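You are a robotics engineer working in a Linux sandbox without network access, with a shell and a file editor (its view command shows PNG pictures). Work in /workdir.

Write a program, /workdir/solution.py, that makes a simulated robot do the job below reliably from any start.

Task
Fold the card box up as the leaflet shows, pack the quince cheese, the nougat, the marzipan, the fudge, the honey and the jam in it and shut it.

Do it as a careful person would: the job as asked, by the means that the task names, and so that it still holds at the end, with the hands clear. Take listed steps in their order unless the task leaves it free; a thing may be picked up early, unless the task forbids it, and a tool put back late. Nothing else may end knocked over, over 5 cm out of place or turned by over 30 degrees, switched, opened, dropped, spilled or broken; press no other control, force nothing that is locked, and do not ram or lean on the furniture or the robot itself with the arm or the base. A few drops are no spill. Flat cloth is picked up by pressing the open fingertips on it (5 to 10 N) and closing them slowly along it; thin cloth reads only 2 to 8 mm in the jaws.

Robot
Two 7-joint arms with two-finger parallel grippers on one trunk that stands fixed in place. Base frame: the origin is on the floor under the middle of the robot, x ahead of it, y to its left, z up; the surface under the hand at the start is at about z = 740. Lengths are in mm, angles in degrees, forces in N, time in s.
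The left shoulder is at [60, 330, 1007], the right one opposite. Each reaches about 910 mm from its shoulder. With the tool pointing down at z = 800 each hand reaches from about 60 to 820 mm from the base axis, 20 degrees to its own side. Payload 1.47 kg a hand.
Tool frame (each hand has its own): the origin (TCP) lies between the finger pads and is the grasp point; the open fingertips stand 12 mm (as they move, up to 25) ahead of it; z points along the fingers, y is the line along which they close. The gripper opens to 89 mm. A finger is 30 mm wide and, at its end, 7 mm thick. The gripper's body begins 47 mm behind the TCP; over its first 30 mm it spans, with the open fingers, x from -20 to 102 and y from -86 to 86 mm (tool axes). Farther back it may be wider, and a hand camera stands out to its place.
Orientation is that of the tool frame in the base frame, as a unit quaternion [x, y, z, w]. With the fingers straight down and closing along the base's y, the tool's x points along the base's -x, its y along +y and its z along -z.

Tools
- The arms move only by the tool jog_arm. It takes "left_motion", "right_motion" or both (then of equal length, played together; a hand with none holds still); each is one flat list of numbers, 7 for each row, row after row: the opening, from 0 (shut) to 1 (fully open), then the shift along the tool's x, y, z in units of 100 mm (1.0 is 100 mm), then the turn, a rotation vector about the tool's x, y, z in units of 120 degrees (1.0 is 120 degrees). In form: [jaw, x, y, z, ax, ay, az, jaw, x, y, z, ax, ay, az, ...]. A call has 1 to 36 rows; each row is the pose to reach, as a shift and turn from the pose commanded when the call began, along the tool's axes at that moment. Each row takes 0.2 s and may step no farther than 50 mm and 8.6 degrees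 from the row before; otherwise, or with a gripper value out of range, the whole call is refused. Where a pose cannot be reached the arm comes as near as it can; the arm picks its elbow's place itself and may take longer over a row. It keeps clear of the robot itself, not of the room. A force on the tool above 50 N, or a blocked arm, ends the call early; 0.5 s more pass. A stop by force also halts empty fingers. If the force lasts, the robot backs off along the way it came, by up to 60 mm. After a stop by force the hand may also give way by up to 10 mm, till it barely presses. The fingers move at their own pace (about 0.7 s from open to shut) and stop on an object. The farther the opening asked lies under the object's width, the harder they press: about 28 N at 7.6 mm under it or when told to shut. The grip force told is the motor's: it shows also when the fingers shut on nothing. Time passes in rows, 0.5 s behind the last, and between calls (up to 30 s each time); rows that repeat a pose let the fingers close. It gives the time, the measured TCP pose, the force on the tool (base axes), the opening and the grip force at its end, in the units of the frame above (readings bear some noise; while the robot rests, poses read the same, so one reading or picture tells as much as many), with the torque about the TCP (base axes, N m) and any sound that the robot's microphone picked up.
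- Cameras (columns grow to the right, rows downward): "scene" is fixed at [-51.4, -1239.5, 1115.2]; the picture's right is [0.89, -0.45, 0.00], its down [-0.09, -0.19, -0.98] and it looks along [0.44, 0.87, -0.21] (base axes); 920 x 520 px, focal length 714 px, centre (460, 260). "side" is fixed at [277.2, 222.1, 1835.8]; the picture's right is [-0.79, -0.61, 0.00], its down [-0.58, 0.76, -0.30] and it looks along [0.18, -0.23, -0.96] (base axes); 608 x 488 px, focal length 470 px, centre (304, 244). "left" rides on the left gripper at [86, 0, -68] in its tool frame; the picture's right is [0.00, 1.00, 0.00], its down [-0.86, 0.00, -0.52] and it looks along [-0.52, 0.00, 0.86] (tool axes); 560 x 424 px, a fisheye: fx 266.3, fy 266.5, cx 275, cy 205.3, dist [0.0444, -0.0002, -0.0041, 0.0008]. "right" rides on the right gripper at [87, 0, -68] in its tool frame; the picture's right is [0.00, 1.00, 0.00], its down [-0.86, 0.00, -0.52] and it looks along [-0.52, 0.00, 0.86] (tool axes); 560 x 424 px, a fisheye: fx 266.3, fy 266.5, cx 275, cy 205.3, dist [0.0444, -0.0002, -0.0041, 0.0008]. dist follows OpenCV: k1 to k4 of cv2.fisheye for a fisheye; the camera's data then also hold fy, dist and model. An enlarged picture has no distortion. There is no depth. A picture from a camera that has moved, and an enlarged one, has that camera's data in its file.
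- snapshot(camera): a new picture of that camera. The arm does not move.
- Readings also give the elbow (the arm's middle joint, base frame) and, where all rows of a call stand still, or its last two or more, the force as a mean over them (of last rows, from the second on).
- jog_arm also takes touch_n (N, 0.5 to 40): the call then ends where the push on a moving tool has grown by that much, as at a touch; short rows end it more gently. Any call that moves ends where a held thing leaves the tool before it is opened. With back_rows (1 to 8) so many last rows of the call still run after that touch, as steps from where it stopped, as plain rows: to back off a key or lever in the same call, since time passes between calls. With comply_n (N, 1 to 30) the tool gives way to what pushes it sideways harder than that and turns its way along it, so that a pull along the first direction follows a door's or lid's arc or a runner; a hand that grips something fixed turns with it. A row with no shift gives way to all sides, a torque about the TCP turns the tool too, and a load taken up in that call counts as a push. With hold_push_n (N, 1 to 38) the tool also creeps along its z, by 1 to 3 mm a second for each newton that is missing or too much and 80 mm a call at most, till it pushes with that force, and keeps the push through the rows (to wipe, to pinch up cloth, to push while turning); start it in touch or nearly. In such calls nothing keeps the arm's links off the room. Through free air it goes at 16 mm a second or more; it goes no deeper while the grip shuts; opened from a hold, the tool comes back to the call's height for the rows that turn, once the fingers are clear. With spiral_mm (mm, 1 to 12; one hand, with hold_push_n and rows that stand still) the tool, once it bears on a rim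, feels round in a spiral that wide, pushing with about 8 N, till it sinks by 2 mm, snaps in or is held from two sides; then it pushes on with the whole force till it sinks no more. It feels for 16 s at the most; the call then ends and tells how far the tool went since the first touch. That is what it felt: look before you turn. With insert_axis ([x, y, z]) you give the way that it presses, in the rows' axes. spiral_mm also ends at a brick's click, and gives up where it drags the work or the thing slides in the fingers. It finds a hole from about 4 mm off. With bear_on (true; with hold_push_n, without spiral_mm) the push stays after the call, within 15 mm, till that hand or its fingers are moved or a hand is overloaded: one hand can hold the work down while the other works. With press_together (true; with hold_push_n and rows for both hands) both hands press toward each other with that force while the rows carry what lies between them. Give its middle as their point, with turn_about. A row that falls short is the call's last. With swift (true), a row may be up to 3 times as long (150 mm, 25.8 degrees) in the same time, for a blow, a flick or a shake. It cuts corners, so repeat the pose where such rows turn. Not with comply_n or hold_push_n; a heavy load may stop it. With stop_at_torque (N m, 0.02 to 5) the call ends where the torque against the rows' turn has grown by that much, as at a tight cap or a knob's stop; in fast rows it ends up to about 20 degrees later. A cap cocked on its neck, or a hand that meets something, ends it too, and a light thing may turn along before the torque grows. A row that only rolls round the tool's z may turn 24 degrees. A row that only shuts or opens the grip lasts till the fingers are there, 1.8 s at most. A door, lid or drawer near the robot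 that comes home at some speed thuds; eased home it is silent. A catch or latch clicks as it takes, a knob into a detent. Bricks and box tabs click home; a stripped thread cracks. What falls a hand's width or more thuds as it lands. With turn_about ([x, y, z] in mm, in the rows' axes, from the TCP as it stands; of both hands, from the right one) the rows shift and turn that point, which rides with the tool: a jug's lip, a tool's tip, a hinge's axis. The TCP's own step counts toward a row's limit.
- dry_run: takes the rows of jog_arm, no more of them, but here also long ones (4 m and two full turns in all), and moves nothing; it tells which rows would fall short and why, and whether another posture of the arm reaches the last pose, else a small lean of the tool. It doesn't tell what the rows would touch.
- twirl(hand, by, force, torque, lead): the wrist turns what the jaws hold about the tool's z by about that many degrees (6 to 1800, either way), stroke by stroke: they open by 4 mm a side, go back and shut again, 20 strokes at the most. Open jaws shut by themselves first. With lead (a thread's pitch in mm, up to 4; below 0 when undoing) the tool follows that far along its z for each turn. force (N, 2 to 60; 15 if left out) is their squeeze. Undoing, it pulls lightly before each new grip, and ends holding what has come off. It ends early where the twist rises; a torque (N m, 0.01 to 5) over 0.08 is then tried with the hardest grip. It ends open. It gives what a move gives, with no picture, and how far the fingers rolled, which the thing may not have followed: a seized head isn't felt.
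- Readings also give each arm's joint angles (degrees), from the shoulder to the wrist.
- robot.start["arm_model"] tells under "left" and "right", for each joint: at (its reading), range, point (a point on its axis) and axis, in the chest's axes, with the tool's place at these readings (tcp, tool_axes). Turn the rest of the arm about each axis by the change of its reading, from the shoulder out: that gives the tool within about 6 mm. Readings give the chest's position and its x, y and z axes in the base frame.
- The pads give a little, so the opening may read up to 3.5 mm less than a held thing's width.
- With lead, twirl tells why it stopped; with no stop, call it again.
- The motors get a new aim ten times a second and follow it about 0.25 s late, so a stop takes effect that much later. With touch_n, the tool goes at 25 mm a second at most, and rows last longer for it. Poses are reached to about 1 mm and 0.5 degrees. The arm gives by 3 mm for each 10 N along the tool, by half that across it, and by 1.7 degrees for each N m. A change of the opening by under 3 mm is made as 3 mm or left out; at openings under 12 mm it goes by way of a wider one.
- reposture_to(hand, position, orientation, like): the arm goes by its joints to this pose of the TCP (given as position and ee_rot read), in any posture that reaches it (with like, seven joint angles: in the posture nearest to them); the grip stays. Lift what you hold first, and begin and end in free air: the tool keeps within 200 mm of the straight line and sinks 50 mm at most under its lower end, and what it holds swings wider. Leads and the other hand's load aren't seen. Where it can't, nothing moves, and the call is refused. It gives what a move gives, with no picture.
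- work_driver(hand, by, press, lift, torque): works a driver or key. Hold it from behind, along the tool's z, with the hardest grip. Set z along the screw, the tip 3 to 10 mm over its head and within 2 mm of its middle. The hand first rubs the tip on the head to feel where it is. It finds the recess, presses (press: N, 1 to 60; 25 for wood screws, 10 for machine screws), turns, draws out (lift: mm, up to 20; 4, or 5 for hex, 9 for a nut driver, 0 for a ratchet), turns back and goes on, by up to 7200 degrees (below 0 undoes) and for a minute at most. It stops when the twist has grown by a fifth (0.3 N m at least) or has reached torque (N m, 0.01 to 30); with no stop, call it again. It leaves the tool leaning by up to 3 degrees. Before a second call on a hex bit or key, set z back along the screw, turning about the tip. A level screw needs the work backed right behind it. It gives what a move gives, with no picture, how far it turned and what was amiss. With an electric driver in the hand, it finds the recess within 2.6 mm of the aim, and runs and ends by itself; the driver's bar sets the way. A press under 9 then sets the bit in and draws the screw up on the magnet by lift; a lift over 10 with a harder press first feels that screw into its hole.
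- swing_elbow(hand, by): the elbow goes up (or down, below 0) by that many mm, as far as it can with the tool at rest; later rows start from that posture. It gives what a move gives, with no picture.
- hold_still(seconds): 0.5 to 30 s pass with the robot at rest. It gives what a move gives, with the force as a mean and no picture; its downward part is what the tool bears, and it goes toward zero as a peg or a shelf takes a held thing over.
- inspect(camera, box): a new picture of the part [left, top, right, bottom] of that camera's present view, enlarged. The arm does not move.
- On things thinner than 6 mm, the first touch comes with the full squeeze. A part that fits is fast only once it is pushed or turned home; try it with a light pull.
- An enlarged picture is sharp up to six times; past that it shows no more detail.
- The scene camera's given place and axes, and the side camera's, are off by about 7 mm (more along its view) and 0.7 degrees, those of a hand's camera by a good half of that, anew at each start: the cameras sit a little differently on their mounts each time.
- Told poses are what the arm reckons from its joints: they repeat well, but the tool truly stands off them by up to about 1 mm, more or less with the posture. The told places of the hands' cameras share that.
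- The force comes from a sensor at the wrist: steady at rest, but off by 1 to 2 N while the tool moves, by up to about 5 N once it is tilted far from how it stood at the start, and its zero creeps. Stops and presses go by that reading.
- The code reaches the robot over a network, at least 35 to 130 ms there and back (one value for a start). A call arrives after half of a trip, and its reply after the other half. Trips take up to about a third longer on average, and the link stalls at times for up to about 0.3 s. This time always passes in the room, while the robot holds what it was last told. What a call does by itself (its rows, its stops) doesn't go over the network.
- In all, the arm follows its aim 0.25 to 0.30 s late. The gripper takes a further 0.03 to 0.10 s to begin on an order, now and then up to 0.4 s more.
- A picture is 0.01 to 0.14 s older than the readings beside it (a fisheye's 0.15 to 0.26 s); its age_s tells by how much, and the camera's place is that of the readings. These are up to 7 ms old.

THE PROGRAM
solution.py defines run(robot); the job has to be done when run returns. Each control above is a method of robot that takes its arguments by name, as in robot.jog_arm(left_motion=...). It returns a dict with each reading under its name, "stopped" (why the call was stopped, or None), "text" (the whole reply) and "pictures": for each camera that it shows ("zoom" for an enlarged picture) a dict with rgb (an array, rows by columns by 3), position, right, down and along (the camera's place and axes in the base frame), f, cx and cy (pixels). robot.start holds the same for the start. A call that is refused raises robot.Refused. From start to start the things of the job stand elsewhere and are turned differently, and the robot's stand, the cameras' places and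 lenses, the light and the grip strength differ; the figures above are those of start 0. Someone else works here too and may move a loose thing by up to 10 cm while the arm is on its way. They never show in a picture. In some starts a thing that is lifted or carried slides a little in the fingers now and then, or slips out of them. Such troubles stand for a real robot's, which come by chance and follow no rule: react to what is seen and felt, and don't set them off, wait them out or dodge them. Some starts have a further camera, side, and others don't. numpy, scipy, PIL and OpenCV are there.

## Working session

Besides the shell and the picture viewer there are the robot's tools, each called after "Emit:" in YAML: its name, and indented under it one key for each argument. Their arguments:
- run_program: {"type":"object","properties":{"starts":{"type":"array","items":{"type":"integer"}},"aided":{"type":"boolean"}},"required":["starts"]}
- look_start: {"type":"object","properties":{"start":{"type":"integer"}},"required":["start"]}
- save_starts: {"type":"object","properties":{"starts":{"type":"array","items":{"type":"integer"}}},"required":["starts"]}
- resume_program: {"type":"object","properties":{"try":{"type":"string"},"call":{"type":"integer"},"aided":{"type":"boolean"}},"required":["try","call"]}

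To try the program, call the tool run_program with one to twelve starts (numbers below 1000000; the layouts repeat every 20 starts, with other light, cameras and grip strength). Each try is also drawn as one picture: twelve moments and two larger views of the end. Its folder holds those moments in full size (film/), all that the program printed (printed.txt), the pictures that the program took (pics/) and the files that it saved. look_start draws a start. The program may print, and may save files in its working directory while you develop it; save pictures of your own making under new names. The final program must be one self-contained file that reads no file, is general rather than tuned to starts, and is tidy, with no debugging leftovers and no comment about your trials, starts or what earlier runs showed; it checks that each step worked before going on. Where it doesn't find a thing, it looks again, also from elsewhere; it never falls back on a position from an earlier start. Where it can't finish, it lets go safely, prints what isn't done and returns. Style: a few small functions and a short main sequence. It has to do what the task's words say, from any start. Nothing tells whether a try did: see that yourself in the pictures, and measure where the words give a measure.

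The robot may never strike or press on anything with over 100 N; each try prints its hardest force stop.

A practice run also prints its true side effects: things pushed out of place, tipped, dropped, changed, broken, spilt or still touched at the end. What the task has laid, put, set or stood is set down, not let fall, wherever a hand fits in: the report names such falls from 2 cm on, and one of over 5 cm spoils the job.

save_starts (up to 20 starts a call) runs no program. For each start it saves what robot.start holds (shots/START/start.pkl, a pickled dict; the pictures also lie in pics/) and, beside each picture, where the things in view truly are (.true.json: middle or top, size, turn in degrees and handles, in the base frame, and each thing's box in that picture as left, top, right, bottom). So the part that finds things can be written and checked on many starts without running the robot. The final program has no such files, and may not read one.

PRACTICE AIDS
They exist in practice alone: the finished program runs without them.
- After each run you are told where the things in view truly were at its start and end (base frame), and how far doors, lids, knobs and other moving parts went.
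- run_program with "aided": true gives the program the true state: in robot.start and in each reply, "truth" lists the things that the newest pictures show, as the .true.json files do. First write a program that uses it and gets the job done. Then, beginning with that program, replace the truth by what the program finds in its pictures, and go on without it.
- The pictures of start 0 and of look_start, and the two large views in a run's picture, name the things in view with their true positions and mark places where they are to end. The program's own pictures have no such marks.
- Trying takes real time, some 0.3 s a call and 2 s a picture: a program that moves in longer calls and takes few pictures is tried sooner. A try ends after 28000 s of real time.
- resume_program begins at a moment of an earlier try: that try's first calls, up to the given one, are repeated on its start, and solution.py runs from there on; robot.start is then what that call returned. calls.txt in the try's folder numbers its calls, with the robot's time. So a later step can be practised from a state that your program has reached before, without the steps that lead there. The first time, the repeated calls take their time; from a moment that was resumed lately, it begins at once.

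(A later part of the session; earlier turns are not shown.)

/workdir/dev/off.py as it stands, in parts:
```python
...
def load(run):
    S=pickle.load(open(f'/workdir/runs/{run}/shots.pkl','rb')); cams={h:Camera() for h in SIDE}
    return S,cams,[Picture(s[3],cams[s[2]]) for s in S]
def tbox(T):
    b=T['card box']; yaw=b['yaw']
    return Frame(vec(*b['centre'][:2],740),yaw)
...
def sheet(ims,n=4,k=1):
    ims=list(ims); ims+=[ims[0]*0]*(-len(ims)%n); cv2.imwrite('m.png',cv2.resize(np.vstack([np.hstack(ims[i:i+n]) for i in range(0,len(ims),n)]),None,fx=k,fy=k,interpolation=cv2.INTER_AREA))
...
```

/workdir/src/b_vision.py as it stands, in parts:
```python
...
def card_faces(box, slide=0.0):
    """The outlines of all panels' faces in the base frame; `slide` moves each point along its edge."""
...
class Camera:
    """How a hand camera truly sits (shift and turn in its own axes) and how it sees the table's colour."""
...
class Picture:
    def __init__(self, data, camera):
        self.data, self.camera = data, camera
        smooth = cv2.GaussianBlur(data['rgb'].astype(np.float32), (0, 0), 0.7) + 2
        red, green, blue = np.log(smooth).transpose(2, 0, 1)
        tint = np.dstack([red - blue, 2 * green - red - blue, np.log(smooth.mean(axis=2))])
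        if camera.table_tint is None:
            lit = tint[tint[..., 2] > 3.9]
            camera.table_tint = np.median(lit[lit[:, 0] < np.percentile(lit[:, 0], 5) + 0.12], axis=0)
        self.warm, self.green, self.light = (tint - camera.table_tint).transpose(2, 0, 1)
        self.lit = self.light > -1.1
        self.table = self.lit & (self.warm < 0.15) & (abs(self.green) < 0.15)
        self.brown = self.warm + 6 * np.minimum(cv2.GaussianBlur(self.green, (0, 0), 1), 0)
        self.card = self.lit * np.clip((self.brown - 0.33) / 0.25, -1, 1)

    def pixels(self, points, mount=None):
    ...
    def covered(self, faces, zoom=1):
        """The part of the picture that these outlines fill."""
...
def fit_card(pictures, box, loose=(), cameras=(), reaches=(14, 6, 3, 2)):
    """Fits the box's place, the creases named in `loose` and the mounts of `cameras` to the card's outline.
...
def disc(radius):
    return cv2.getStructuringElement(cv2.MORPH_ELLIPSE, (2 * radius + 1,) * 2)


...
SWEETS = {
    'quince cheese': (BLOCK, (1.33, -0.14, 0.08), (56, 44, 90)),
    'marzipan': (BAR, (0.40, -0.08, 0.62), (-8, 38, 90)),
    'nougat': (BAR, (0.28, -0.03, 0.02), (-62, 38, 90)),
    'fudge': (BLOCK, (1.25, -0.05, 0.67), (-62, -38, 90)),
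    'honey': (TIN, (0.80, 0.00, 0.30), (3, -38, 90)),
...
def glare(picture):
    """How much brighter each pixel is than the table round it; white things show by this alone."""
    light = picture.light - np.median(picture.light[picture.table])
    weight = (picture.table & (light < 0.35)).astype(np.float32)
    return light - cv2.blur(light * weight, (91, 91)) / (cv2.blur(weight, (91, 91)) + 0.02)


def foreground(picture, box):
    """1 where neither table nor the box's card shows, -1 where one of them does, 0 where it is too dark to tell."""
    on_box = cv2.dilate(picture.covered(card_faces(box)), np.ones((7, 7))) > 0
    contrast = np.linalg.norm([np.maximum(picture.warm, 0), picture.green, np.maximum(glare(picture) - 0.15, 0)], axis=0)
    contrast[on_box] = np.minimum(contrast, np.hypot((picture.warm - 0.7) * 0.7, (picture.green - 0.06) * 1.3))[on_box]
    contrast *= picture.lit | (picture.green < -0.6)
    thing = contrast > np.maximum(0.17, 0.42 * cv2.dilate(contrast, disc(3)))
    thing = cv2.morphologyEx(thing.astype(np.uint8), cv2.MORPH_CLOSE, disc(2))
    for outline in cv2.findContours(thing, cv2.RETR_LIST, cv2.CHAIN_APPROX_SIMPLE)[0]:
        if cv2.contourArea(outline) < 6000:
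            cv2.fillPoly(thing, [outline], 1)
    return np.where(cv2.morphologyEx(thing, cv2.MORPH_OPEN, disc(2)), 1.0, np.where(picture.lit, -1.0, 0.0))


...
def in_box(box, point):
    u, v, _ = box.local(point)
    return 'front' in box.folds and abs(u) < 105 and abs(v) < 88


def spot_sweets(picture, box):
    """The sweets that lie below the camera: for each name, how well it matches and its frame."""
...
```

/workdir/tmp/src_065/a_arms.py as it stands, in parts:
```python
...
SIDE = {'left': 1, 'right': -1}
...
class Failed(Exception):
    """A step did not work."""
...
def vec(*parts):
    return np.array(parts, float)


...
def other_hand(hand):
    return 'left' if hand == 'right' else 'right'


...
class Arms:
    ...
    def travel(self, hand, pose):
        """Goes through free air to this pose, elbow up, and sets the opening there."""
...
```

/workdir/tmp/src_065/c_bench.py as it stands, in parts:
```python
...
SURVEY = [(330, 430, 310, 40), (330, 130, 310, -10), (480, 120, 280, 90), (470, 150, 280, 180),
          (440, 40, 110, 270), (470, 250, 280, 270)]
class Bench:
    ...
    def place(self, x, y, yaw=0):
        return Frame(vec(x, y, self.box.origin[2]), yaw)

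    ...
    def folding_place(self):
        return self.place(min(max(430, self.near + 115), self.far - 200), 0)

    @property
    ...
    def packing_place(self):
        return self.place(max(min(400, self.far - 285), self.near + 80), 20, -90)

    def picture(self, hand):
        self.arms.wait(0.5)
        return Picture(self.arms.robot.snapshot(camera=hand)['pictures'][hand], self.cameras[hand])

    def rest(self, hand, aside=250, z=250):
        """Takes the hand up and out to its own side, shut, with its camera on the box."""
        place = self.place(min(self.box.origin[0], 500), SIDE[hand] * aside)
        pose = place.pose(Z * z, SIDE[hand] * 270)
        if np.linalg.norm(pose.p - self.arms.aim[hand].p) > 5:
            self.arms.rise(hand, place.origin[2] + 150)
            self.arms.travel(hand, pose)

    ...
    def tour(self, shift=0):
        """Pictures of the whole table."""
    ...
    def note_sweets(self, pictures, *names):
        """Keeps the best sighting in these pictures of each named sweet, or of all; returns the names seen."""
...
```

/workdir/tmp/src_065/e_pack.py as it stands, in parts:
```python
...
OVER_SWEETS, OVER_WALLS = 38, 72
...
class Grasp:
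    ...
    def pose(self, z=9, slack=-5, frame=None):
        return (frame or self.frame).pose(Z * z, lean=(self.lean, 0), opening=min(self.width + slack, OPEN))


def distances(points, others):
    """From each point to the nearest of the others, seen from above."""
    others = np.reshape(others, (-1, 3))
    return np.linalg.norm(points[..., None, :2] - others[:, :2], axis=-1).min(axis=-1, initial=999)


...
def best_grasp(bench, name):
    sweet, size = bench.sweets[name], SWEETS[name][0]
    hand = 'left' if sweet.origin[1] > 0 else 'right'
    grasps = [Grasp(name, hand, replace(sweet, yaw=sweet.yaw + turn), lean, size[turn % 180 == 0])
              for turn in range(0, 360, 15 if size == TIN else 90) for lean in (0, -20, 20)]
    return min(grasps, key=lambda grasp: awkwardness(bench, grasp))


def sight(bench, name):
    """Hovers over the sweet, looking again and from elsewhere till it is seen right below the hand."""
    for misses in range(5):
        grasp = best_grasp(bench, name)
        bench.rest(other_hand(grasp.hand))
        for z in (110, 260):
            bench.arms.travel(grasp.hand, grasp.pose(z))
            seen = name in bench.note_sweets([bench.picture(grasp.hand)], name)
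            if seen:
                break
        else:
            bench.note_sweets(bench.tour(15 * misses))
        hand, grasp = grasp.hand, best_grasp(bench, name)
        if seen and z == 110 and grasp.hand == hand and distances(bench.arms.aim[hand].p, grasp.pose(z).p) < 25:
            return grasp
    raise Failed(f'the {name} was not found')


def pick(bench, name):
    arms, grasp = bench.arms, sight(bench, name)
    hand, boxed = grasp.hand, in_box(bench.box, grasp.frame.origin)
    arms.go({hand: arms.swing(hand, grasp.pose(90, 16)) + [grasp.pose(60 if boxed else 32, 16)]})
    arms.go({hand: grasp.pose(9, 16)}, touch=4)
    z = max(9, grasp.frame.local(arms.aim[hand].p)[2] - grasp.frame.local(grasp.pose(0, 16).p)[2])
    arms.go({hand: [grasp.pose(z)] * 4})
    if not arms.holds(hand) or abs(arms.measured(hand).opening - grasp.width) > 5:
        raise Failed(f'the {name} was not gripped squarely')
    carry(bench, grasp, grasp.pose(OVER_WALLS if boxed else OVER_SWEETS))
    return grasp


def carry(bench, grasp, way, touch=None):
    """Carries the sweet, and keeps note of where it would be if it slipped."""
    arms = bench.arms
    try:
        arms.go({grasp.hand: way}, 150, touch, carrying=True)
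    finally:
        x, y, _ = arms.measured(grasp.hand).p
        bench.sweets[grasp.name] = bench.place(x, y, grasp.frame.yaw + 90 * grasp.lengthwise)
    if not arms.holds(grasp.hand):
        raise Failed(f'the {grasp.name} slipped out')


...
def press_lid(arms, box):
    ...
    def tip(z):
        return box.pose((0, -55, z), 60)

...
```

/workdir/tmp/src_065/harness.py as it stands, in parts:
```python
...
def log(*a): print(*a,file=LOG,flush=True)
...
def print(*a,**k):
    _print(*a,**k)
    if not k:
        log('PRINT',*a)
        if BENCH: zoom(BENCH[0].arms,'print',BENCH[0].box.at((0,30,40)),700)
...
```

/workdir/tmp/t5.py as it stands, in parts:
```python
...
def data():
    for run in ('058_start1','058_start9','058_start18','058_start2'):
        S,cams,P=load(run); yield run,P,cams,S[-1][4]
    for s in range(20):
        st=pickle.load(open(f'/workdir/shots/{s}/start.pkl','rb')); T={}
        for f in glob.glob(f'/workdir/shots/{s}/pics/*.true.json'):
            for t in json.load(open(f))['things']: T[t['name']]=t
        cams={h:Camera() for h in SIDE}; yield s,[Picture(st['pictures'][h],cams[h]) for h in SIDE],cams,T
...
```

```bash
cd /workdir && python3 - <<'EOF'
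def sub(p,pairs):
    s=open(p).read()
    for a,b in pairs:
        assert s.count(a)==1,(p,a)
        s=s.replace(a,b)
    open(p,'w').write(s)
sub('src/b_vision.py',[("""    contrast = np.linalg.norm([np.maximum(picture.warm, 0), picture.green, np.maximum(glare(picture) - 0.15, 0)], axis=0)
""","""    contrast = np.linalg.norm(np.maximum([picture.warm, abs(picture.green), glare(picture) - 0.15], 0), axis=0)
""")])
sub('src/c_bench.py',[("""        return self.place(min(max(430, self.near + 115), self.far - 200), 0)
""","""        \"\"\"The near panels lie well on the table or stand well out over it; flush with its edge they can't be lifted.\"\"\"
        x = min(max(430, self.near + 115), self.far - 200)
        return self.place(x if x > self.near + 185 else min(x, self.near + 120), 0)
"""),
("max(min(400, self.far - 285), self.near + 80)","max(min(max(400, self.near + 105), self.far - 285), self.near + 80)")])
s=open('src/e_pack.py').read()
old=s[s.index("def sight(bench, name):"):s.index("    hand, boxed = grasp.hand")]
new='''def find(bench, grasp, shift):
    """Looks for the sweet from right above, then from higher up, then all over the table."""
    bench.rest(other_hand(grasp.hand))
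    for z in (110, 260):
        bench.arms.travel(grasp.hand, grasp.pose(z))
        if bench.note_sweets([bench.picture(grasp.hand)], grasp.name):
            return True
    return grasp.name in bench.note_sweets(bench.tour(shift))


def sight(bench, name):
    """Chooses a grasp for the sweet, once it has been seen where it was expected."""
    for shift in (0, 15, 30, -15):
        expected = best_grasp(bench, name)
        with suppress(Failed):
            seen, grasp = find(bench, expected, shift), best_grasp(bench, name)
            if seen and grasp.hand == expected.hand and distances(grasp.frame.origin, expected.frame.origin) < 25:
                return grasp
    raise Failed(f'the {name} was not found')


def pick(bench, grasp):
    arms, name = bench.arms, grasp.name
'''
s=s.replace(old,new); open('src/e_pack.py','w').write(s)
sub('src/e_pack.py',[("""    arms, name = bench.arms, grasp.name
    hand, boxed = grasp.hand, in_box(bench.box, grasp.frame.origin)
""","""    arms, hand, boxed = bench.arms, grasp.hand, in_box(bench.box, grasp.frame.origin)
    if distances(arms.aim[hand].p, grasp.pose().p) > 25:
        arms.travel(hand, grasp.pose(110))
"""),
("raise Failed(f'the {name} was not gripped squarely')","raise Failed(f'the {grasp.name} was not gripped squarely')"),
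("""    carry(bench, grasp, grasp.pose(OVER_WALLS if boxed else OVER_SWEETS))
    return grasp
""","""    carry(bench, grasp, grasp.pose(OVER_WALLS if boxed else OVER_SWEETS))
"""),
("""    arms = bench.arms
    try:
        grasp = pick(bench, name)
""","""    arms, grasp = bench.arms, sight(bench, name)
    try:
        pick(bench, grasp)
"""),
("box.pose((0, -55, z), 60)","box.pose((0, -45, z), 60)")])
EOF
sed -n '/^def find/,/^def carry/p' src/e_pack.py; grep SURVEY runs/06[2-5]*/log.txt | cut -c1-120; dev/mk dev
```

```text
def find(bench, grasp, shift):
    """Looks for the sweet from right above, then from higher up, then all over the table."""
    bench.rest(other_hand(grasp.hand))
    for z in (110, 260):
        bench.arms.travel(grasp.hand, grasp.pose(z))
        if bench.note_sweets([bench.picture(grasp.hand)], grasp.name):
            return True
    return grasp.name in bench.note_sweets(bench.tour(shift))


def sight(bench, name):
    """Chooses a grasp for the sweet, once it has been seen where it was expected."""
    for shift in (0, 15, 30, -15):
        expected = best_grasp(bench, name)
        with suppress(Failed):
            seen, grasp = find(bench, expected, shift), best_grasp(bench, name)
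            if seen and grasp.hand == expected.hand and distances(grasp.frame.origin, expected.frame.origin) < 25:
                return grasp
    raise Failed(f'the {name} was not found')


def pick(bench, grasp):
    arms, hand, boxed = bench.arms, grasp.hand, in_box(bench.box, grasp.frame.origin)
    if distances(arms.aim[hand].p, grasp.pose().p) > 25:
        arms.travel(hand, grasp.pose(110))
    arms.go({hand: arms.swing(hand, grasp.pose(90, 16)) + [grasp.pose(60 if boxed else 32, 16)]})
    arms.go({hand: grasp.pose(9, 16)}, touch=4)
    z = max(9, grasp.frame.local(arms.aim[hand].p)[2] - grasp.frame.local(grasp.pose(0, 16).p)[2])
    arms.go({hand: [grasp.pose(z)] * 4})
    if not arms.holds(hand) or abs(arms.measured(hand).opening - grasp.width) > 5:
        raise Failed(f'the {grasp.name} was not gripped squarely')
    carry(bench, grasp, grasp.pose(OVER_WALLS if boxed else OVER_SWEETS))


def carry(bench, grasp, way, touch=None):
runs/064_start0/log.txt:SURVEY 0.85 box(566.4,-111.0,740.0)y28.1 err(1.1,2.8) 368.0 866.0 (2.1,0.2,11.9,0.1,-0.4,0.6) (-
runs/064_start18/log.txt:SURVEY 0.98 box(370.3,-184.8,740.0)y6.1 err(-0.2,0.8) 176.0 566.0 (2.5,-2.9,2.9,-0.2,-0.2,0.1) 
runs/065_start21/log.txt:SURVEY 0.98 box(430.3,-60.9,740.0)y-3.5 err(1.6,2.0) 230.0 680.0 (-0.4,-3.7,-0.4,-0.3,-0.2,0.3)
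runs/065_start24/log.txt:SURVEY 0.86 box(466.3,-214.2,740.0)y20.9 err(0.1,1.2) 284.0 758.0 (-0.3,1.1,-3.5,0.2,0.2,0.1) (
runs/065_start29/log.txt:SURVEY 0.97 box(516.7,109.9,740.0)y-16.6 err(-1.3,1.8) 332.0 710.0 (-3.1,0.4,-4.0,-0.1,0.2,0.1)
runs/065_start39/log.txt:SURVEY 0.86 box(610.6,-161.1,740.0)y35.6 err(-2.4,-0.6) 374.0 782.0 (3.3,0.1,-6.0,0.1,-0.2,-0.2
```

Emit:
save_starts:
  starts: [40,41,42,43,44,45,46,47,48,49,50,51,52,53,54,55,56,57,58,59]

```text
shots/40: start.pkl, pics/000_scene.true.json, pics/000_right.true.json, pics/000_left.true.json, pics/000_side.true.json
shots/41: start.pkl, pics/000_scene.true.json, pics/000_right.true.json, pics/000_left.true.json, pics/000_side.true.json
shots/42: start.pkl, pics/000_scene.true.json, pics/000_right.true.json, pics/000_left.true.json, pics/000_side.true.json
shots/43: start.pkl, pics/000_scene.true.json, pics/000_right.true.json, pics/000_left.true.json, pics/000_side.true.json
shots/44: start.pkl, pics/000_scene.true.json, pics/000_right.true.json, pics/000_left.true.json, pics/000_side.true.json
shots/45: start.pkl, pics/000_scene.true.json, pics/000_right.true.json, pics/000_left.true.json, pics/000_side.true.json
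shots/46: start.pkl, pics/000_scene.true.json, pics/000_right.true.json, pics/000_left.true.json, pics/000_side.true.json
shots/47: start.pkl, pics/000_scene.true.json, pics/000_right.true.json, pics/000_left.true.json, pics/000_side.true.json
shots/48: start.pkl, pics/000_scene.true.json, pics/000_right.true.json, pics/000_left.true.json, pics/000_side.true.json
shots/49: start.pkl, pics/000_scene.true.json, pics/000_right.true.json, pics/000_left.true.json, pics/000_side.true.json
shots/50: start.pkl, pics/000_scene.true.json, pics/000_right.true.json, pics/000_left.true.json, pics/000_side.true.json
shots/51: start.pkl, pics/000_scene.true.json, pics/000_right.true.json, pics/000_left.true.json, pics/000_side.true.json
shots/52: start.pkl, pics/000_scene.true.json, pics/000_right.true.json, pics/000_left.true.json, pics/000_side.true.json
shots/53: start.pkl, pics/000_scene.true.json, pics/000_right.true.json, pics/000_left.true.json, pics/000_side.true.json
shots/54: start.pkl, pics/000_scene.true.json, pics/000_right.true.json, pics/000_left.true.json, pics/000_side.true.json
shots/55: start.pkl, pics/000_scene.true.json, pics/000_right.true.json, pics/000_left.true.json, pics/000_side.true.json
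shots/56: start.pkl, pics/000_scene.true.json, pics/000_right.true.json, pics/000_left.true.json, pics/000_side.true.json
shots/57: start.pkl, pics/000_scene.true.json, pics/000_right.true.json, pics/000_left.true.json, pics/000_side.true.json
shots/58: start.pkl, pics/000_scene.true.json, pics/000_right.true.json, pics/000_left.true.json, pics/000_side.true.json
shots/59: start.pkl, pics/000_scene.true.json, pics/000_right.true.json, pics/000_left.true.json, pics/000_side.true.json
```

Emit:
save_starts:
  starts: [60,61,62,63,64,65,66,67,68,69,70,71,72,73,74,75,76,77,78,79]

```text
shots/60: start.pkl, pics/000_scene.true.json, pics/000_right.true.json, pics/000_left.true.json, pics/000_side.true.json
shots/61: start.pkl, pics/000_scene.true.json, pics/000_right.true.json, pics/000_left.true.json, pics/000_side.true.json
shots/62: start.pkl, pics/000_scene.true.json, pics/000_right.true.json, pics/000_left.true.json, pics/000_side.true.json
shots/63: start.pkl, pics/000_scene.true.json, pics/000_right.true.json, pics/000_left.true.json, pics/000_side.true.json
shots/64: start.pkl, pics/000_scene.true.json, pics/000_right.true.json, pics/000_left.true.json, pics/000_side.true.json
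shots/65: start.pkl, pics/000_scene.true.json, pics/000_right.true.json, pics/000_left.true.json, pics/000_side.true.json
shots/66: start.pkl, pics/000_scene.true.json, pics/000_right.true.json, pics/000_left.true.json, pics/000_side.true.json
shots/67: start.pkl, pics/000_scene.true.json, pics/000_right.true.json, pics/000_left.true.json, pics/000_side.true.json
shots/68: start.pkl, pics/000_scene.true.json, pics/000_right.true.json, pics/000_left.true.json, pics/000_side.true.json
shots/69: start.pkl, pics/000_scene.true.json, pics/000_right.true.json, pics/000_left.true.json, pics/000_side.true.json
shots/70: start.pkl, pics/000_scene.true.json, pics/000_right.true.json, pics/000_left.true.json, pics/000_side.true.json
shots/71: start.pkl, pics/000_scene.true.json, pics/000_right.true.json, pics/000_left.true.json, pics/000_side.true.json
shots/72: start.pkl, pics/000_scene.true.json, pics/000_right.true.json, pics/000_left.true.json, pics/000_side.true.json
shots/73: start.pkl, pics/000_scene.true.json, pics/000_right.true.json, pics/000_left.true.json, pics/000_side.true.json
shots/74: start.pkl, pics/000_scene.true.json, pics/000_right.true.json, pics/000_left.true.json, pics/000_side.true.json
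shots/75: start.pkl, pics/000_scene.true.json, pics/000_right.true.json, pics/000_left.true.json, pics/000_side.true.json
shots/76: start.pkl, pics/000_scene.true.json, pics/000_right.true.json, pics/000_left.true.json, pics/000_side.true.json
shots/77: start.pkl, pics/000_scene.true.json, pics/000_right.true.json, pics/000_left.true.json, pics/000_side.true.json
shots/78: start.pkl, pics/000_scene.true.json, pics/000_right.true.json, pics/000_left.true.json, pics/000_side.true.json
shots/79: start.pkl, pics/000_scene.true.json, pics/000_right.true.json, pics/000_left.true.json, pics/000_side.true.json
```

```bash
cd /workdir && python3 - <<'EOF'
p='src/c_bench.py'; s=open(p).read()
a="self.place(x if x > self.near + 185 else min(x, self.near + 120), 0)"
assert a in s
s=s.replace(a,"self.place(max(x, self.near + 180) if x > self.near + 170 else min(x, self.near + 120), 0)")
open(p,'w').write(s)
EOF
cat > tmp/t25.py <<'EOF'
exec(open('/workdir/dev/off.py').read())
import json
np.set_printoptions(precision=2)
out=[]
for n in list(map(int,sorted(os.listdir('/workdir/shots'),key=int)))[int(sys.argv[1])::2]:
    st=pickle.load(open(f'/workdir/shots/{n}/start.pkl','rb')); T={}
    for c in ('left','right','scene','side'):
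        f=f'/workdir/shots/{n}/pics/000_{c}.true.json'
        if os.path.exists(f): T.update({t['name']:t for t in json.load(open(f))['things']})
    box=tbox(T); cams={h:Camera() for h in SIDE}; P=[Picture(st['pictures'][h],cams[h]) for h in SIDE]
    fit,share=fit_card(P,box,cameras=list(cams.values()))
    line=f'{n:3d} share {share:.2f}'; low=1
    for p in P:
        found=spot_sweets(p,fit); eye=p.data['position']
        cov=p.covered(card_faces(fit)); inner=cv2.erode(cov,disc(6))>0; inner&=p.lit; inner[250:]=False
        line+=f' |{p.camera.table_tint} card{np.percentile(p.brown[inner],[5,50])} noise{np.std((p.warm-cv2.blur(p.warm,(7,7)))[inner]):.3f}'
        for name in SWEETS:
            t=T.get(name)
            if not t: continue
            c=vec(*t['centre']); px=p.pixels(c[None])[0]
            vis=np.linalg.norm((c-eye)[:2])<0.9*(eye[2]-c[2]) and 60<px[0]<500 and 40<px[1]<235
            if name in found:
                e=np.linalg.norm((found[name][1].origin-c)[:2])
                if e>16: line+=f' FALSE {name} {found[name][0]:.2f} {e:.0f}'
                elif vis and found[name][0]<0.68: line+=f' low {name} {found[name][0]:.2f}'
            elif vis: line+=f' MISS {name}'
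    print(line,flush=True)
EOF
python3 tmp/t25.py 0 > tmp/a0.txt 2>&1 & python3 tmp/t25.py 1 > tmp/a1.txt 2>&1; wait; sort -n tmp/a0.txt tmp/a1.txt > tmp/a.txt; grep -E "FALSE|MISS|low|share 0\.[0-6]|Error" tmp/a.txt | cut -c1-220; python3 - <<'EOF'
import re,numpy as np
R=[]
for l in open('/workdir/tmp/a.txt'):
    n=int(l.split()[0])
    for m in re.finditer(r'\|\[([^\]]*)\] card\[([^\]]*)\] noise([\d.]+)',l): R.append([n,*map(float,m[1].split()),*map(float,m[2].split()),float(m[3])])
R=np.array(R); np.set_printoptions(precision=3,suppress=True)
for k,name in enumerate(['warm','green','light','card5','card50','noise'],1):
    o=np.argsort(R[:,k]); print(name,[(int(R[i,0]),float(R[i,k])) for i in o[:4]],[(int(R[i,0]),float(R[i,k])) for i in o[-4:]])
EOF
```

```text
 54 share 0.95 |[-0.11  0.12  4.66] card[0.66 0.69] noise0.009 |[-0.04  0.08  4.09] card[0.68 0.73] noise0.019 low jam 0.66
 57 share 0.96 |[-0.12  0.13  4.72] card[0.66 0.69] noise0.009 |[-0.12  0.11  4.48] card[0.66 0.68] noise0.013 low jam 0.68
warm [(75, -0.29), (7, -0.27), (17, -0.27), (9, -0.27)] [(56, -0.03), (21, -0.02), (20, -0.02), (26, 0.03)]
green [(37, -0.01), (25, 0.01), (40, 0.01), (1, 0.02)] [(77, 0.13), (12, 0.14), (41, 0.14), (44, 0.15)]
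light [(45, 4.0), (54, 4.09), (68, 4.27), (73, 4.28)] [(75, 4.95), (56, 4.97), (21, 4.99), (26, 5.0)]
card5 [(26, 0.59), (21, 0.59), (39, 0.59), (39, 0.59)] [(76, 0.67), (77, 0.67), (54, 0.68), (45, 0.68)]
card50 [(21, 0.61), (21, 0.62), (39, 0.62), (35, 0.62)] [(76, 0.7), (77, 0.7), (54, 0.73), (45, 0.73)]
noise [(7, 0.004), (0, 0.005), (18, 0.005), (19, 0.005)] [(48, 0.016), (2, 0.016), (45, 0.017), (54, 0.019)]
```

```bash
cd /workdir && python3 - <<'EOF'
p='src/b_vision.py'; s=open(p).read()
a="lit = tint[tint[..., 2] > 3.9]"
assert a in s
s=s.replace(a,"lit = tint[tint[..., 2] > np.percentile(tint[..., 2], 80) - 0.8]")
open(p,'w').write(s)
EOF
cat > tmp/t26.py <<'EOF'
exec(open('/workdir/dev/off.py').read())
import json
np.set_printoptions(precision=2)
rows=[];ims=[]
for n in sorted(map(int,os.listdir('/workdir/shots'))):
    st=pickle.load(open(f'/workdir/shots/{n}/start.pkl','rb')); T={}
    for c in ('left','right','scene','side'):
        f=f'/workdir/shots/{n}/pics/000_{c}.true.json'
        if os.path.exists(f): T.update({t['name']:t for t in json.load(open(f))['things']})
    box=tbox(T)
    for h in SIDE:
        cam=Camera(); p=Picture(st['pictures'][h],cam)
        cov=p.covered(card_faces(box)); ring=(cv2.dilate(cov,disc(25))-cv2.dilate(cov,disc(8)))>0; ring[250:]=False
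        ring&=(p.warm<0.3)&(p.light>-1)
        rows.append([n,*[np.median(x[ring]) for x in (p.warm,p.green,p.light)],cam.table_tint[2]])
        if n in (45,54,26): ims+=[p.data['rgb'][:,:,::-1],np.dstack([((foreground(p,box)+1)*127).astype(np.uint8)]*3)]
rows=np.array(rows); print(np.percentile(rows[:,1:],[0,5,50,95,100],axis=0))
for r in glob.glob('/workdir/runs/06[45]*/shots.pkl'):
    S=pickle.load(open(r,'rb'))
    for h in SIDE:
        c=Camera(); x=[x for x in S if x[2]==h]; Picture(x[0][3],c); print(r[14:26],c.table_tint-x[-1][5][4],end=' ')
    print()
sheet(ims,4,0.6)
EOF
python3 tmp/t26.py
```

```text
[[-0.02 -0.01 -0.14  3.9 ]
 [-0.01 -0.01 -0.05  4.35]
 [ 0.   -0.    0.07  4.66]
 [ 0.01  0.    0.2   4.92]
 [ 0.03  0.    0.28  5.  ]]
064_start18/ [ 0. -0. -0.] 064_start18/ [-0.  0.  0.] 
064_start0/s [-0.    0.    0.01] 064_start0/s [-0.  0.  0.] 
065_start29/ [ 0.   -0.   -0.01] 065_start29/ [ 0.01 -0.    0.01] 
065_start39/ [0. 0. 0.] 065_start39/ [-0.  0.  0.] 
065_start21/ [ 0.02 -0.   -0.02] 065_start21/ [ 0.01 -0.   -0.  ] 
065_start24/ [-0.    0.    0.01] 065_start24/ [-0.  0.  0.] 
```

View /workdir/tmp/m.png

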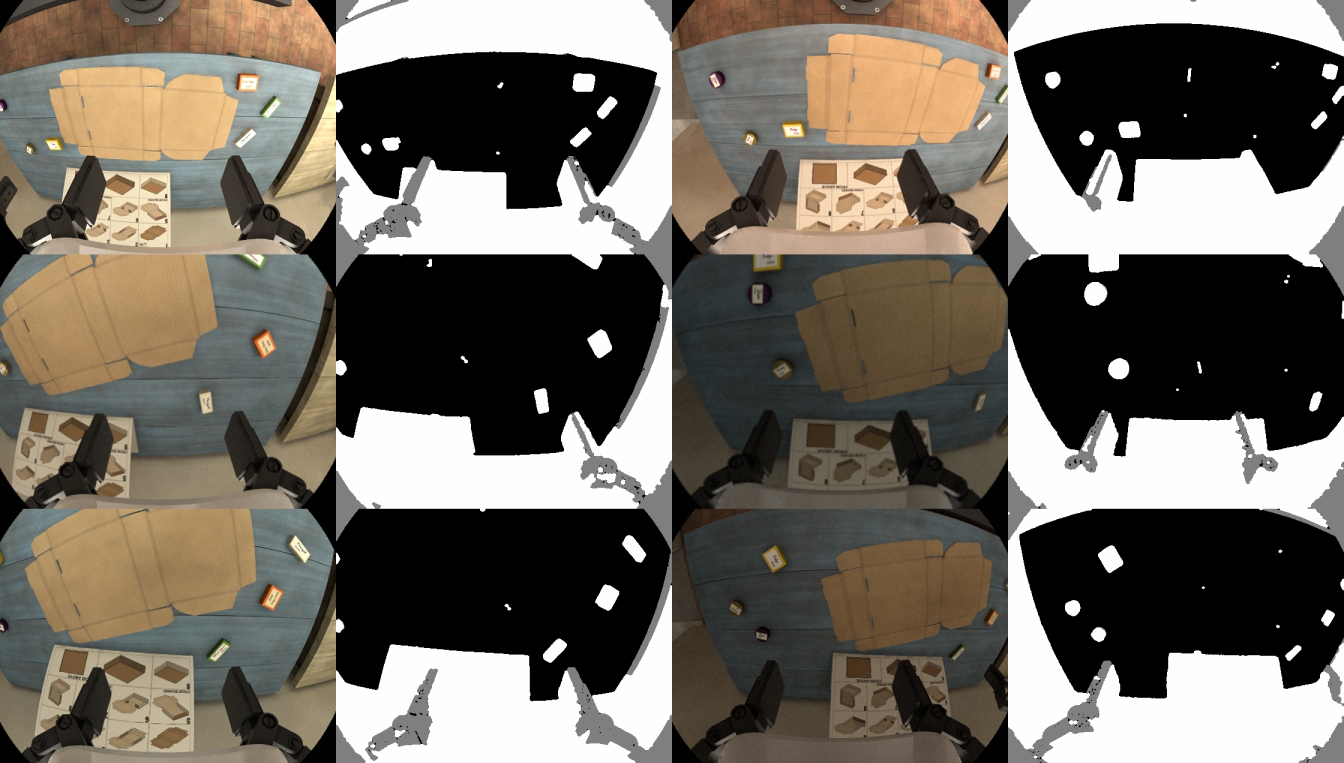

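```bash
cd /workdir && dev/mk dev && cat > dev/sum <<'EOF'
#!/bin/bash
# sum RUN : short view of each start of a run
for r in /workdir/runs/$1*; do echo "== $(basename $r)"; grep -E "^(SURVEY|PRINT|EXC|REFUSED)|passed its|blocked|out of reach|TILT([3-9]|[0-9][0-9])|j[1-7]=" $r/log.txt | cut -c1-200 | head -${2:-14}
grep -E "^LOOK" $r/log.txt | awk '{s=""; for(i=6;i<=NF;i++) s=s" "$i; if(s!="") printf "[%s%s]",$3,s} END{print ""}'; grep -c heard $r/log.txt; grep -E "shut_lid" $r/log.txt | sed -n '3p;$p' | cut -c1-60; done
EOF
chmod +x dev/sum
```

```text
(no output)
```

Emit:
run_program:
  starts: [21,26,45,44]
  aided: true

```text
start 21: the program ran to its end; ended at 1168 s after 624 calls; force stops 0; side effects: none; picture: runs/069_start21/film.png
truly, at the start (base frame, mm): card box middle [432.0, -59.0, 741.0], turned -3.0 degrees; quince cheese middle [472.0, 401.0, 750.0], turned 131.0 degrees; card box inside top [432.0, -58.0, 743.0], turned -3.0 degrees; nougat middle [265.0, 110.0, 749.0], turned -8.0 degrees; marzipan middle [678.0, 191.0, 749.0], turned -89.0 degrees; fudge middle [345.0, -472.0, 750.0], turned 120.0 degrees; honey middle [339.0, -341.0, 751.0], turned -175.0 degrees; jam middle [498.0, -430.0, 751.0], turned -40.0 degrees; card box back wall middle [439.0, 58.0, 741.0], turned to -0.0 degrees (shut 90.0, open 0.0); card box lid middle [446.0, 169.0, 741.0], turned to 0.0 degrees (shut 90.0, open 0.0); card box inner wall middle [421.0, -234.0, 741.0], turned to -0.0 degrees (shut 90.0, open 0.0); card box right back ear middle [571.0, 49.0, 741.0], turned to 0.0 degrees (shut 90.0, open 0.0); card box right lid wing middle [568.0, 165.0, 741.0], turned to 0.0 degrees (shut 90.0, open 0.0); card box left back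 ear middle [307.0, 65.0, 741.0], turned to 0.0 degrees (shut 90.0, open 0.0); card box left lid wing middle [324.0, 180.0, 741.0], turned to 0.0 degrees (shut 90.0, open 0.0); card box wall top middle [423.0, -205.0, 741.0], turned to -0.0 degrees (shut 90.0, open 0.0)
truly, at the end (base frame, mm): card box middle [391.0, 18.0, 741.0], turned -90.0 degrees; quince cheese middle [428.0, -40.0, 753.0], turned -1.0 degrees; card box inside top [393.0, 18.0, 743.0], turned -90.0 degrees; nougat middle [416.0, 83.0, 752.0], turned -91.0 degrees; marzipan middle [429.0, 25.0, 752.0], turned 89.0 degrees; fudge middle [349.0, 80.0, 753.0], turned -1.0 degrees; honey middle [352.0, 15.0, 754.0], turned -102.0 degrees; jam middle [351.0, -43.0, 754.0], turned -40.0 degrees; card box left lid wing middle [393.0, 120.0, 772.0], turned to 88.2 degrees (shut 90.0, open 0.0); card box left side middle [392.0, 124.0, 767.0], turned to 90.9 degrees (shut 90.0, open 0.0); card box right lid wing middle [391.0, -85.0, 772.0], turned to 88.2 degrees (shut 90.0, open 0.0); card box right side middle [390.0, -88.0, 767.0], turned to 91.2 degrees (shut 90.0, open 0.0); card box left back ear middle [475.0, 95.0, 767.0], turned to 98.8 degrees (shut 90.0, open 0.0); card box left front ear middle [303.0, 95.0, 767.0], turned to 89.6 degrees (shut 90.0, open 0.0); card box lid middle [395.0, 18.0, 792.0], turned to 89.4 degrees (shut 90.0, open 0.0); card box right back ear middle [475.0, -60.0, 766.0], turned to 97.5 degrees (shut 90.0, open 0.0)
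truly, parts that move: card box back wall turns from 90 (shut) to 0 (open) degrees: -0 at the start, -0.2 to 38.4 on the way, 38.4 at the end; card box lid turns from 90 (shut) to 0 (open) degrees: 0 at the start, -0.8 to 89.4 on the way, 89.4 at the end; card box inner wall turns from 90 (shut) to 0 (open) degrees: -0 at the start, -0 to 108.3 on the way, 91.3 at the end; card box right back ear turns from 90 (shut) to 0 (open) degrees: 0 at the start, -26.6 to 161.1 on the way, 97.5 at the end; card box right lid wing turns from 90 (shut) to 0 (open) degrees: 0 at the start, 0 to 115.2 on the way, 88.2 at the end; card box left back ear turns from 90 (shut) to 0 (open) degrees: 0 at the start, -21.8 to 166.2 on the way, 98.8 at the end; card box left lid wing turns from 90 (shut) to 0 (open) degrees: 0 at the start, 0 to 107.7 on the way, 88.2 at the end; card box wall top turns from 90 (shut) to 0 (open) degrees: -0 at the start, -0 to 115 on the way, 87.9 at the end
Interrupted: stopped in row 1 (left hand): the held thing left the tool; the commanded pose is now the measured one
Interrupted: stopped in row 8 (right hand): the held thing left the tool; the commanded pose is now the measured one
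Interrupted: the fudge slipped out
The box is folded, packed and shut.

start 26: the program ran to its end; ended at 1242 s after 633 calls; force stops 0; side effects: none; picture: runs/069_start26/film.png
truly, at the start (base frame, mm): card box middle [516.0, -27.0, 741.0], turned -3.0 degrees; quince cheese middle [394.0, 348.0, 750.0], turned 93.0 degrees; card box inside top [517.0, -25.0, 743.0], turned -3.0 degrees; nougat middle [577.0, 388.0, 749.0], turned 53.0 degrees; marzipan middle [466.0, 450.0, 749.0], turned 59.0 degrees; fudge middle [608.0, -274.0, 750.0], turned 93.0 degrees; honey middle [642.0, -428.0, 751.0], turned 145.0 degrees; jam middle [441.0, -488.0, 751.0], turned 16.0 degrees; card box left front ear middle [378.0, -137.0, 741.0], turned to -0.0 degrees (shut 90.0, open 0.0); card box front wall middle [510.0, -144.0, 741.0], turned to -0.0 degrees (shut 90.0, open 0.0); card box wall top middle [509.0, -173.0, 741.0], turned to -0.0 degrees (shut 90.0, open 0.0); card box inner wall middle [507.0, -201.0, 741.0], turned to -0.0 degrees (shut 90.0, open 0.0); card box left back ear middle [391.0, 97.0, 741.0], turned to 0.0 degrees (shut 90.0, open 0.0); card box left lid wing middle [407.0, 212.0, 741.0], turned to 0.0 degrees (shut 90.0, open 0.0); card box left side middle [384.0, -20.0, 741.0], turned to 0.0 degrees (shut 90.0, open 0.0); card box back wall middle [523.0, 91.0, 741.0], turned to -0.0 degrees (shut 90.0, open 0.0)
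truly, at the end (base frame, mm): card box middle [430.0, 20.0, 741.0], turned -90.0 degrees; quince cheese middle [470.0, -37.0, 753.0], turned -180.0 degrees; card box inside top [431.0, 20.0, 743.0], turned -90.0 degrees; nougat middle [463.0, 83.0, 752.0], turned -91.0 degrees; marzipan middle [469.0, 28.0, 752.0], turned -90.0 degrees; fudge middle [392.0, 81.0, 753.0], turned 180.0 degrees; honey middle [391.0, 17.0, 754.0], turned -140.0 degrees; jam middle [391.0, -41.0, 754.0], turned 15.0 degrees; card box left lid wing middle [430.0, 122.0, 773.0], turned to 88.2 degrees (shut 90.0, open 0.0); card box left side middle [429.0, 126.0, 767.0], turned to 91.0 degrees (shut 90.0, open 0.0); card box right lid wing middle [431.0, -83.0, 773.0], turned to 88.2 degrees (shut 90.0, open 0.0); card box right side middle [430.0, -86.0, 767.0], turned to 91.2 degrees (shut 90.0, open 0.0); card box left back ear middle [514.0, 98.0, 766.0], turned to 97.9 degrees (shut 90.0, open 0.0); card box left front ear middle [341.0, 96.0, 766.0], turned to 89.6 degrees (shut 90.0, open 0.0); card box lid middle [434.0, 20.0, 792.0], turned to 89.3 degrees (shut 90.0, open 0.0); card box right front ear middle [342.0, -58.0, 766.0], turned to 89.6 degrees (shut 90.0, open 0.0)
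truly, parts that move: card box left front ear turns from 90 (shut) to 0 (open) degrees: -0 at the start, -27.9 to 146.9 on the way, 89.6 at the end; card box front wall turns from 90 (shut) to 0 (open) degrees: -0 at the start, -0 to 90.4 on the way, 89.5 at the end; card box wall top turns from 90 (shut) to 0 (open) degrees: -0 at the start, -0 to 116.7 on the way, 89.2 at the end; card box inner wall turns from 90 (shut) to 0 (open) degrees: -0 at the start, -0 to 108.5 on the way, 90 at the end; card box left back ear turns from 90 (shut) to 0 (open) degrees: 0 at the start, -27.9 to 164.8 on the way, 97.9 at the end; card box left lid wing turns from 90 (shut) to 0 (open) degrees: 0 at the start, 0 to 110.7 on the way, 88.2 at the end; card box left side turns from 90 (shut) to 0 (open) degrees: 0 at the start, 0 to 146.7 on the way, 91 at the end; card box back wall turns from 90 (shut) to 0 (open) degrees: -0 at the start, -0.1 to 81.5 on the way, 81.5 at the end
Interrupted: the quince cheese was not gripped squarely
The box is folded, packed and shut.

start 45: the program ran to its end; ended at 1348 s after 740 calls; force stops 0; side effects: sweets marzipan was dropped, not set down; marzipan was let fall 6 cm into its place; picture: runs/069_start45/film.png
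truly, at the start (base frame, mm): card box middle [450.0, 12.0, 741.0], turned 14.0 degrees; quince cheese middle [478.0, 502.0, 750.0], turned -139.0 degrees; card box inside top [450.0, 14.0, 743.0], turned 14.0 degrees; nougat middle [647.0, 376.0, 749.0], turned -75.0 degrees; marzipan middle [287.0, 434.0, 749.0], turned 157.0 degrees; fudge middle [286.0, -250.0, 750.0], turned 86.0 degrees; honey middle [523.0, -245.0, 751.0], turned 121.0 degrees; jam middle [352.0, -273.0, 751.0], turned -8.0 degrees; card box front wall middle [478.0, -102.0, 741.0], turned to -0.0 degrees (shut 90.0, open 0.0); card box wall top middle [485.0, -130.0, 741.0], turned to -0.0 degrees (shut 90.0, open 0.0); card box inner wall middle [492.0, -158.0, 741.0], turned to -0.0 degrees (shut 90.0, open 0.0); card box right lid wing middle [513.0, 267.0, 741.0], turned to 0.0 degrees (shut 90.0, open 0.0); card box lid middle [396.0, 235.0, 741.0], turned to 0.0 degrees (shut 90.0, open 0.0); card box left front ear middle [350.0, -134.0, 741.0], turned to -0.0 degrees (shut 90.0, open 0.0); card box lid flap middle [370.0, 339.0, 741.0], turned to 0.0 degrees (shut 90.0, open 0.0); card box right back ear middle [551.0, 157.0, 741.0], turned to 0.0 degrees (shut 90.0, open 0.0)
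truly, at the end (base frame, mm): card box middle [400.0, 19.0, 741.0], turned -90.0 degrees; quince cheese middle [445.0, -37.0, 753.0], turned 0.0 degrees; card box inside top [402.0, 19.0, 743.0], turned -90.0 degrees; nougat middle [644.0, 428.0, 749.0], turned -180.0 degrees; marzipan middle [371.0, 98.0, 758.0], turned 0.0 degrees; fudge middle [320.0, -387.0, 750.0], turned 90.0 degrees; honey middle [524.0, -303.0, 751.0], turned 91.0 degrees; jam middle [380.0, -304.0, 751.0], turned -53.0 degrees; card box left side middle [400.0, 126.0, 767.0], turned to 89.7 degrees (shut 90.0, open 0.0); card box left lid wing middle [588.0, 131.0, 846.0], turned to 60.1 degrees (shut 90.0, open 0.0); card box right side middle [400.0, -87.0, 767.0], turned to 89.9 degrees (shut 90.0, open 0.0); card box right lid wing middle [587.0, -93.0, 846.0], turned to 61.0 degrees (shut 90.0, open 0.0); card box left back ear middle [485.0, 97.0, 767.0], turned to 97.8 degrees (shut 90.0, open 0.0); card box left front ear middle [312.0, 97.0, 767.0], turned to 89.6 degrees (shut 90.0, open 0.0); card box right back ear middle [484.0, -59.0, 767.0], turned to 98.0 degrees (shut 90.0, open 0.0); card box right front ear middle [312.0, -58.0, 767.0], turned to 89.6 degrees (shut 90.0, open 0.0)
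truly, parts that move: card box front wall turns from 90 (shut) to 0 (open) degrees: -0 at the start, -0 to 90.4 on the way, 89.4 at the end; card box wall top turns from 90 (shut) to 0 (open) degrees: -0 at the start, -0 to 116.3 on the way, 88.9 at the end; card box inner wall turns from 90 (shut) to 0 (open) degrees: -0 at the start, -0 to 108.4 on the way, 90.3 at the end; card box right lid wing turns from 90 (shut) to 0 (open) degrees: 0 at the start, 0 to 112.1 on the way, 61 at the end; card box lid turns from 90 (shut) to 0 (open) degrees: 0 at the start, -0.9 to 18.2 on the way, 4.7 at the end; card box left front ear turns from 90 (shut) to 0 (open) degrees: -0 at the start, -25.1 to 146.3 on the way, 89.6 at the end; card box lid flap turns from 90 (shut) to 0 (open) degrees: 0 at the start, 0 to 162.7 on the way, 96.5 at the end; card box right back ear turns from 90 (shut) to 0 (open) degrees: 0 at the start, -27.9 to 165 on the way, 98 at the end
Interrupted: the nougat slipped out
Interrupted: stopped in row 26 (left hand): the held thing left the tool; the commanded pose is now the measured one
Interrupted: stopped in row 15 (left hand): the held thing left the tool; the commanded pose is now the measured one
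Interrupted: stopped in row 14 (left hand): the held thing left the tool; the commanded pose is now the measured one
Stopped, because the marzipan was not found. Not done: packing the sweets, shutting the box

start 44: the program ran to its end; ended at 1110 s after 569 calls; force stops 0; side effects: none; picture: runs/069_start44/film.png
truly, at the start (base frame, mm): card box middle [466.0, -213.0, 741.0], turned 21.0 degrees; quince cheese middle [538.0, 416.0, 750.0], turned 67.0 degrees; card box inside top [465.0, -211.0, 743.0], turned 21.0 degrees; nougat middle [376.0, 282.0, 749.0], turned -29.0 degrees; marzipan middle [634.0, 63.0, 749.0], turned -160.0 degrees; fudge middle [372.0, -470.0, 750.0], turned 27.0 degrees; honey middle [481.0, -515.0, 751.0], turned 162.0 degrees; jam middle [586.0, -492.0, 751.0], turned -115.0 degrees; card box lid flap middle [345.0, 101.0, 741.0], turned to 0.0 degrees (shut 90.0, open 0.0); card box left front ear middle [385.0, -370.0, 741.0], turned to -0.0 degrees (shut 90.0, open 0.0); card box lid middle [383.0, 1.0, 741.0], turned to -0.0 degrees (shut 90.0, open 0.0); card box left side middle [342.0, -261.0, 741.0], turned to 0.0 degrees (shut 90.0, open 0.0); card box right lid wing middle [496.0, 48.0, 741.0], turned to 0.0 degrees (shut 90.0, open 0.0); card box front wall middle [508.0, -323.0, 741.0], turned to -0.0 degrees (shut 90.0, open 0.0); card box wall top middle [518.0, -349.0, 741.0], turned to -0.0 degrees (shut 90.0, open 0.0); card box inner wall middle [528.0, -376.0, 741.0], turned to -0.0 degrees (shut 90.0, open 0.0)
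truly, at the end (base frame, mm): card box middle [389.0, 19.0, 741.0], turned -89.0 degrees; quince cheese middle [426.0, -40.0, 753.0], turned 1.0 degrees; card box inside top [391.0, 19.0, 743.0], turned -89.0 degrees; nougat middle [413.0, 82.0, 752.0], turned -91.0 degrees; marzipan middle [428.0, 25.0, 752.0], turned 91.0 degrees; fudge middle [348.0, 79.0, 753.0], turned 179.0 degrees; honey middle [351.0, 13.0, 754.0], turned -108.0 degrees; jam middle [352.0, -42.0, 754.0], turned -113.0 degrees; card box left lid wing middle [388.0, 121.0, 772.0], turned to 88.2 degrees (shut 90.0, open 0.0); card box left side middle [387.0, 125.0, 767.0], turned to 91.0 degrees (shut 90.0, open 0.0); card box right lid wing middle [392.0, -84.0, 772.0], turned to 88.2 degrees (shut 90.0, open 0.0); card box right side middle [391.0, -87.0, 767.0], turned to 91.1 degrees (shut 90.0, open 0.0); card box left back ear middle [472.0, 98.0, 766.0], turned to 97.4 degrees (shut 90.0, open 0.0); card box left front ear middle [299.0, 94.0, 766.0], turned to 89.6 degrees (shut 90.0, open 0.0); card box lid middle [393.0, 19.0, 792.0], turned to 89.5 degrees (shut 90.0, open 0.0); card box right front ear middle [302.0, -59.0, 766.0], turned to 89.6 degrees (shut 90.0, open 0.0)
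truly, parts that move: card box lid flap turns from 90 (shut) to 0 (open) degrees: 0 at the start, 0 to 166.9 on the way, 97.4 at the end; card box left front ear turns from 90 (shut) to 0 (open) degrees: -0 at the start, -21.7 to 148.4 on the way, 89.6 at the end; card box lid turns from 90 (shut) to 0 (open) degrees: -0 at the start, -1 to 89.5 on the way, 89.5 at the end; card box left side turns from 90 (shut) to 0 (open) degrees: 0 at the start, 0 to 144.2 on the way, 91 at the end; card box right lid wing turns from 90 (shut) to 0 (open) degrees: 0 at the start, 0 to 113.5 on the way, 88.2 at the end; card box front wall turns from 90 (shut) to 0 (open) degrees: -0 at the start, -0 to 90.1 on the way, 89.5 at the end; card box wall top turns from 90 (shut) to 0 (open) degrees: -0 at the start, -0 to 115.5 on the way, 90.2 at the end; card box inner wall turns from 90 (shut) to 0 (open) degrees: -0 at the start, -0 to 108.8 on the way, 89 at the end
The box is folded, packed and shut.
```

```bash
cd /workdir; dev/sum 066
```

```text
== 066*
grep: /workdir/runs/066*/log.txt: No such file or directory
grep: /workdir/runs/066*/log.txt: No such file or directory
grep: /workdir/runs/066*/log.txt: No such file or directory
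grep: /workdir/runs/066*/log.txt: No such file or directory
```

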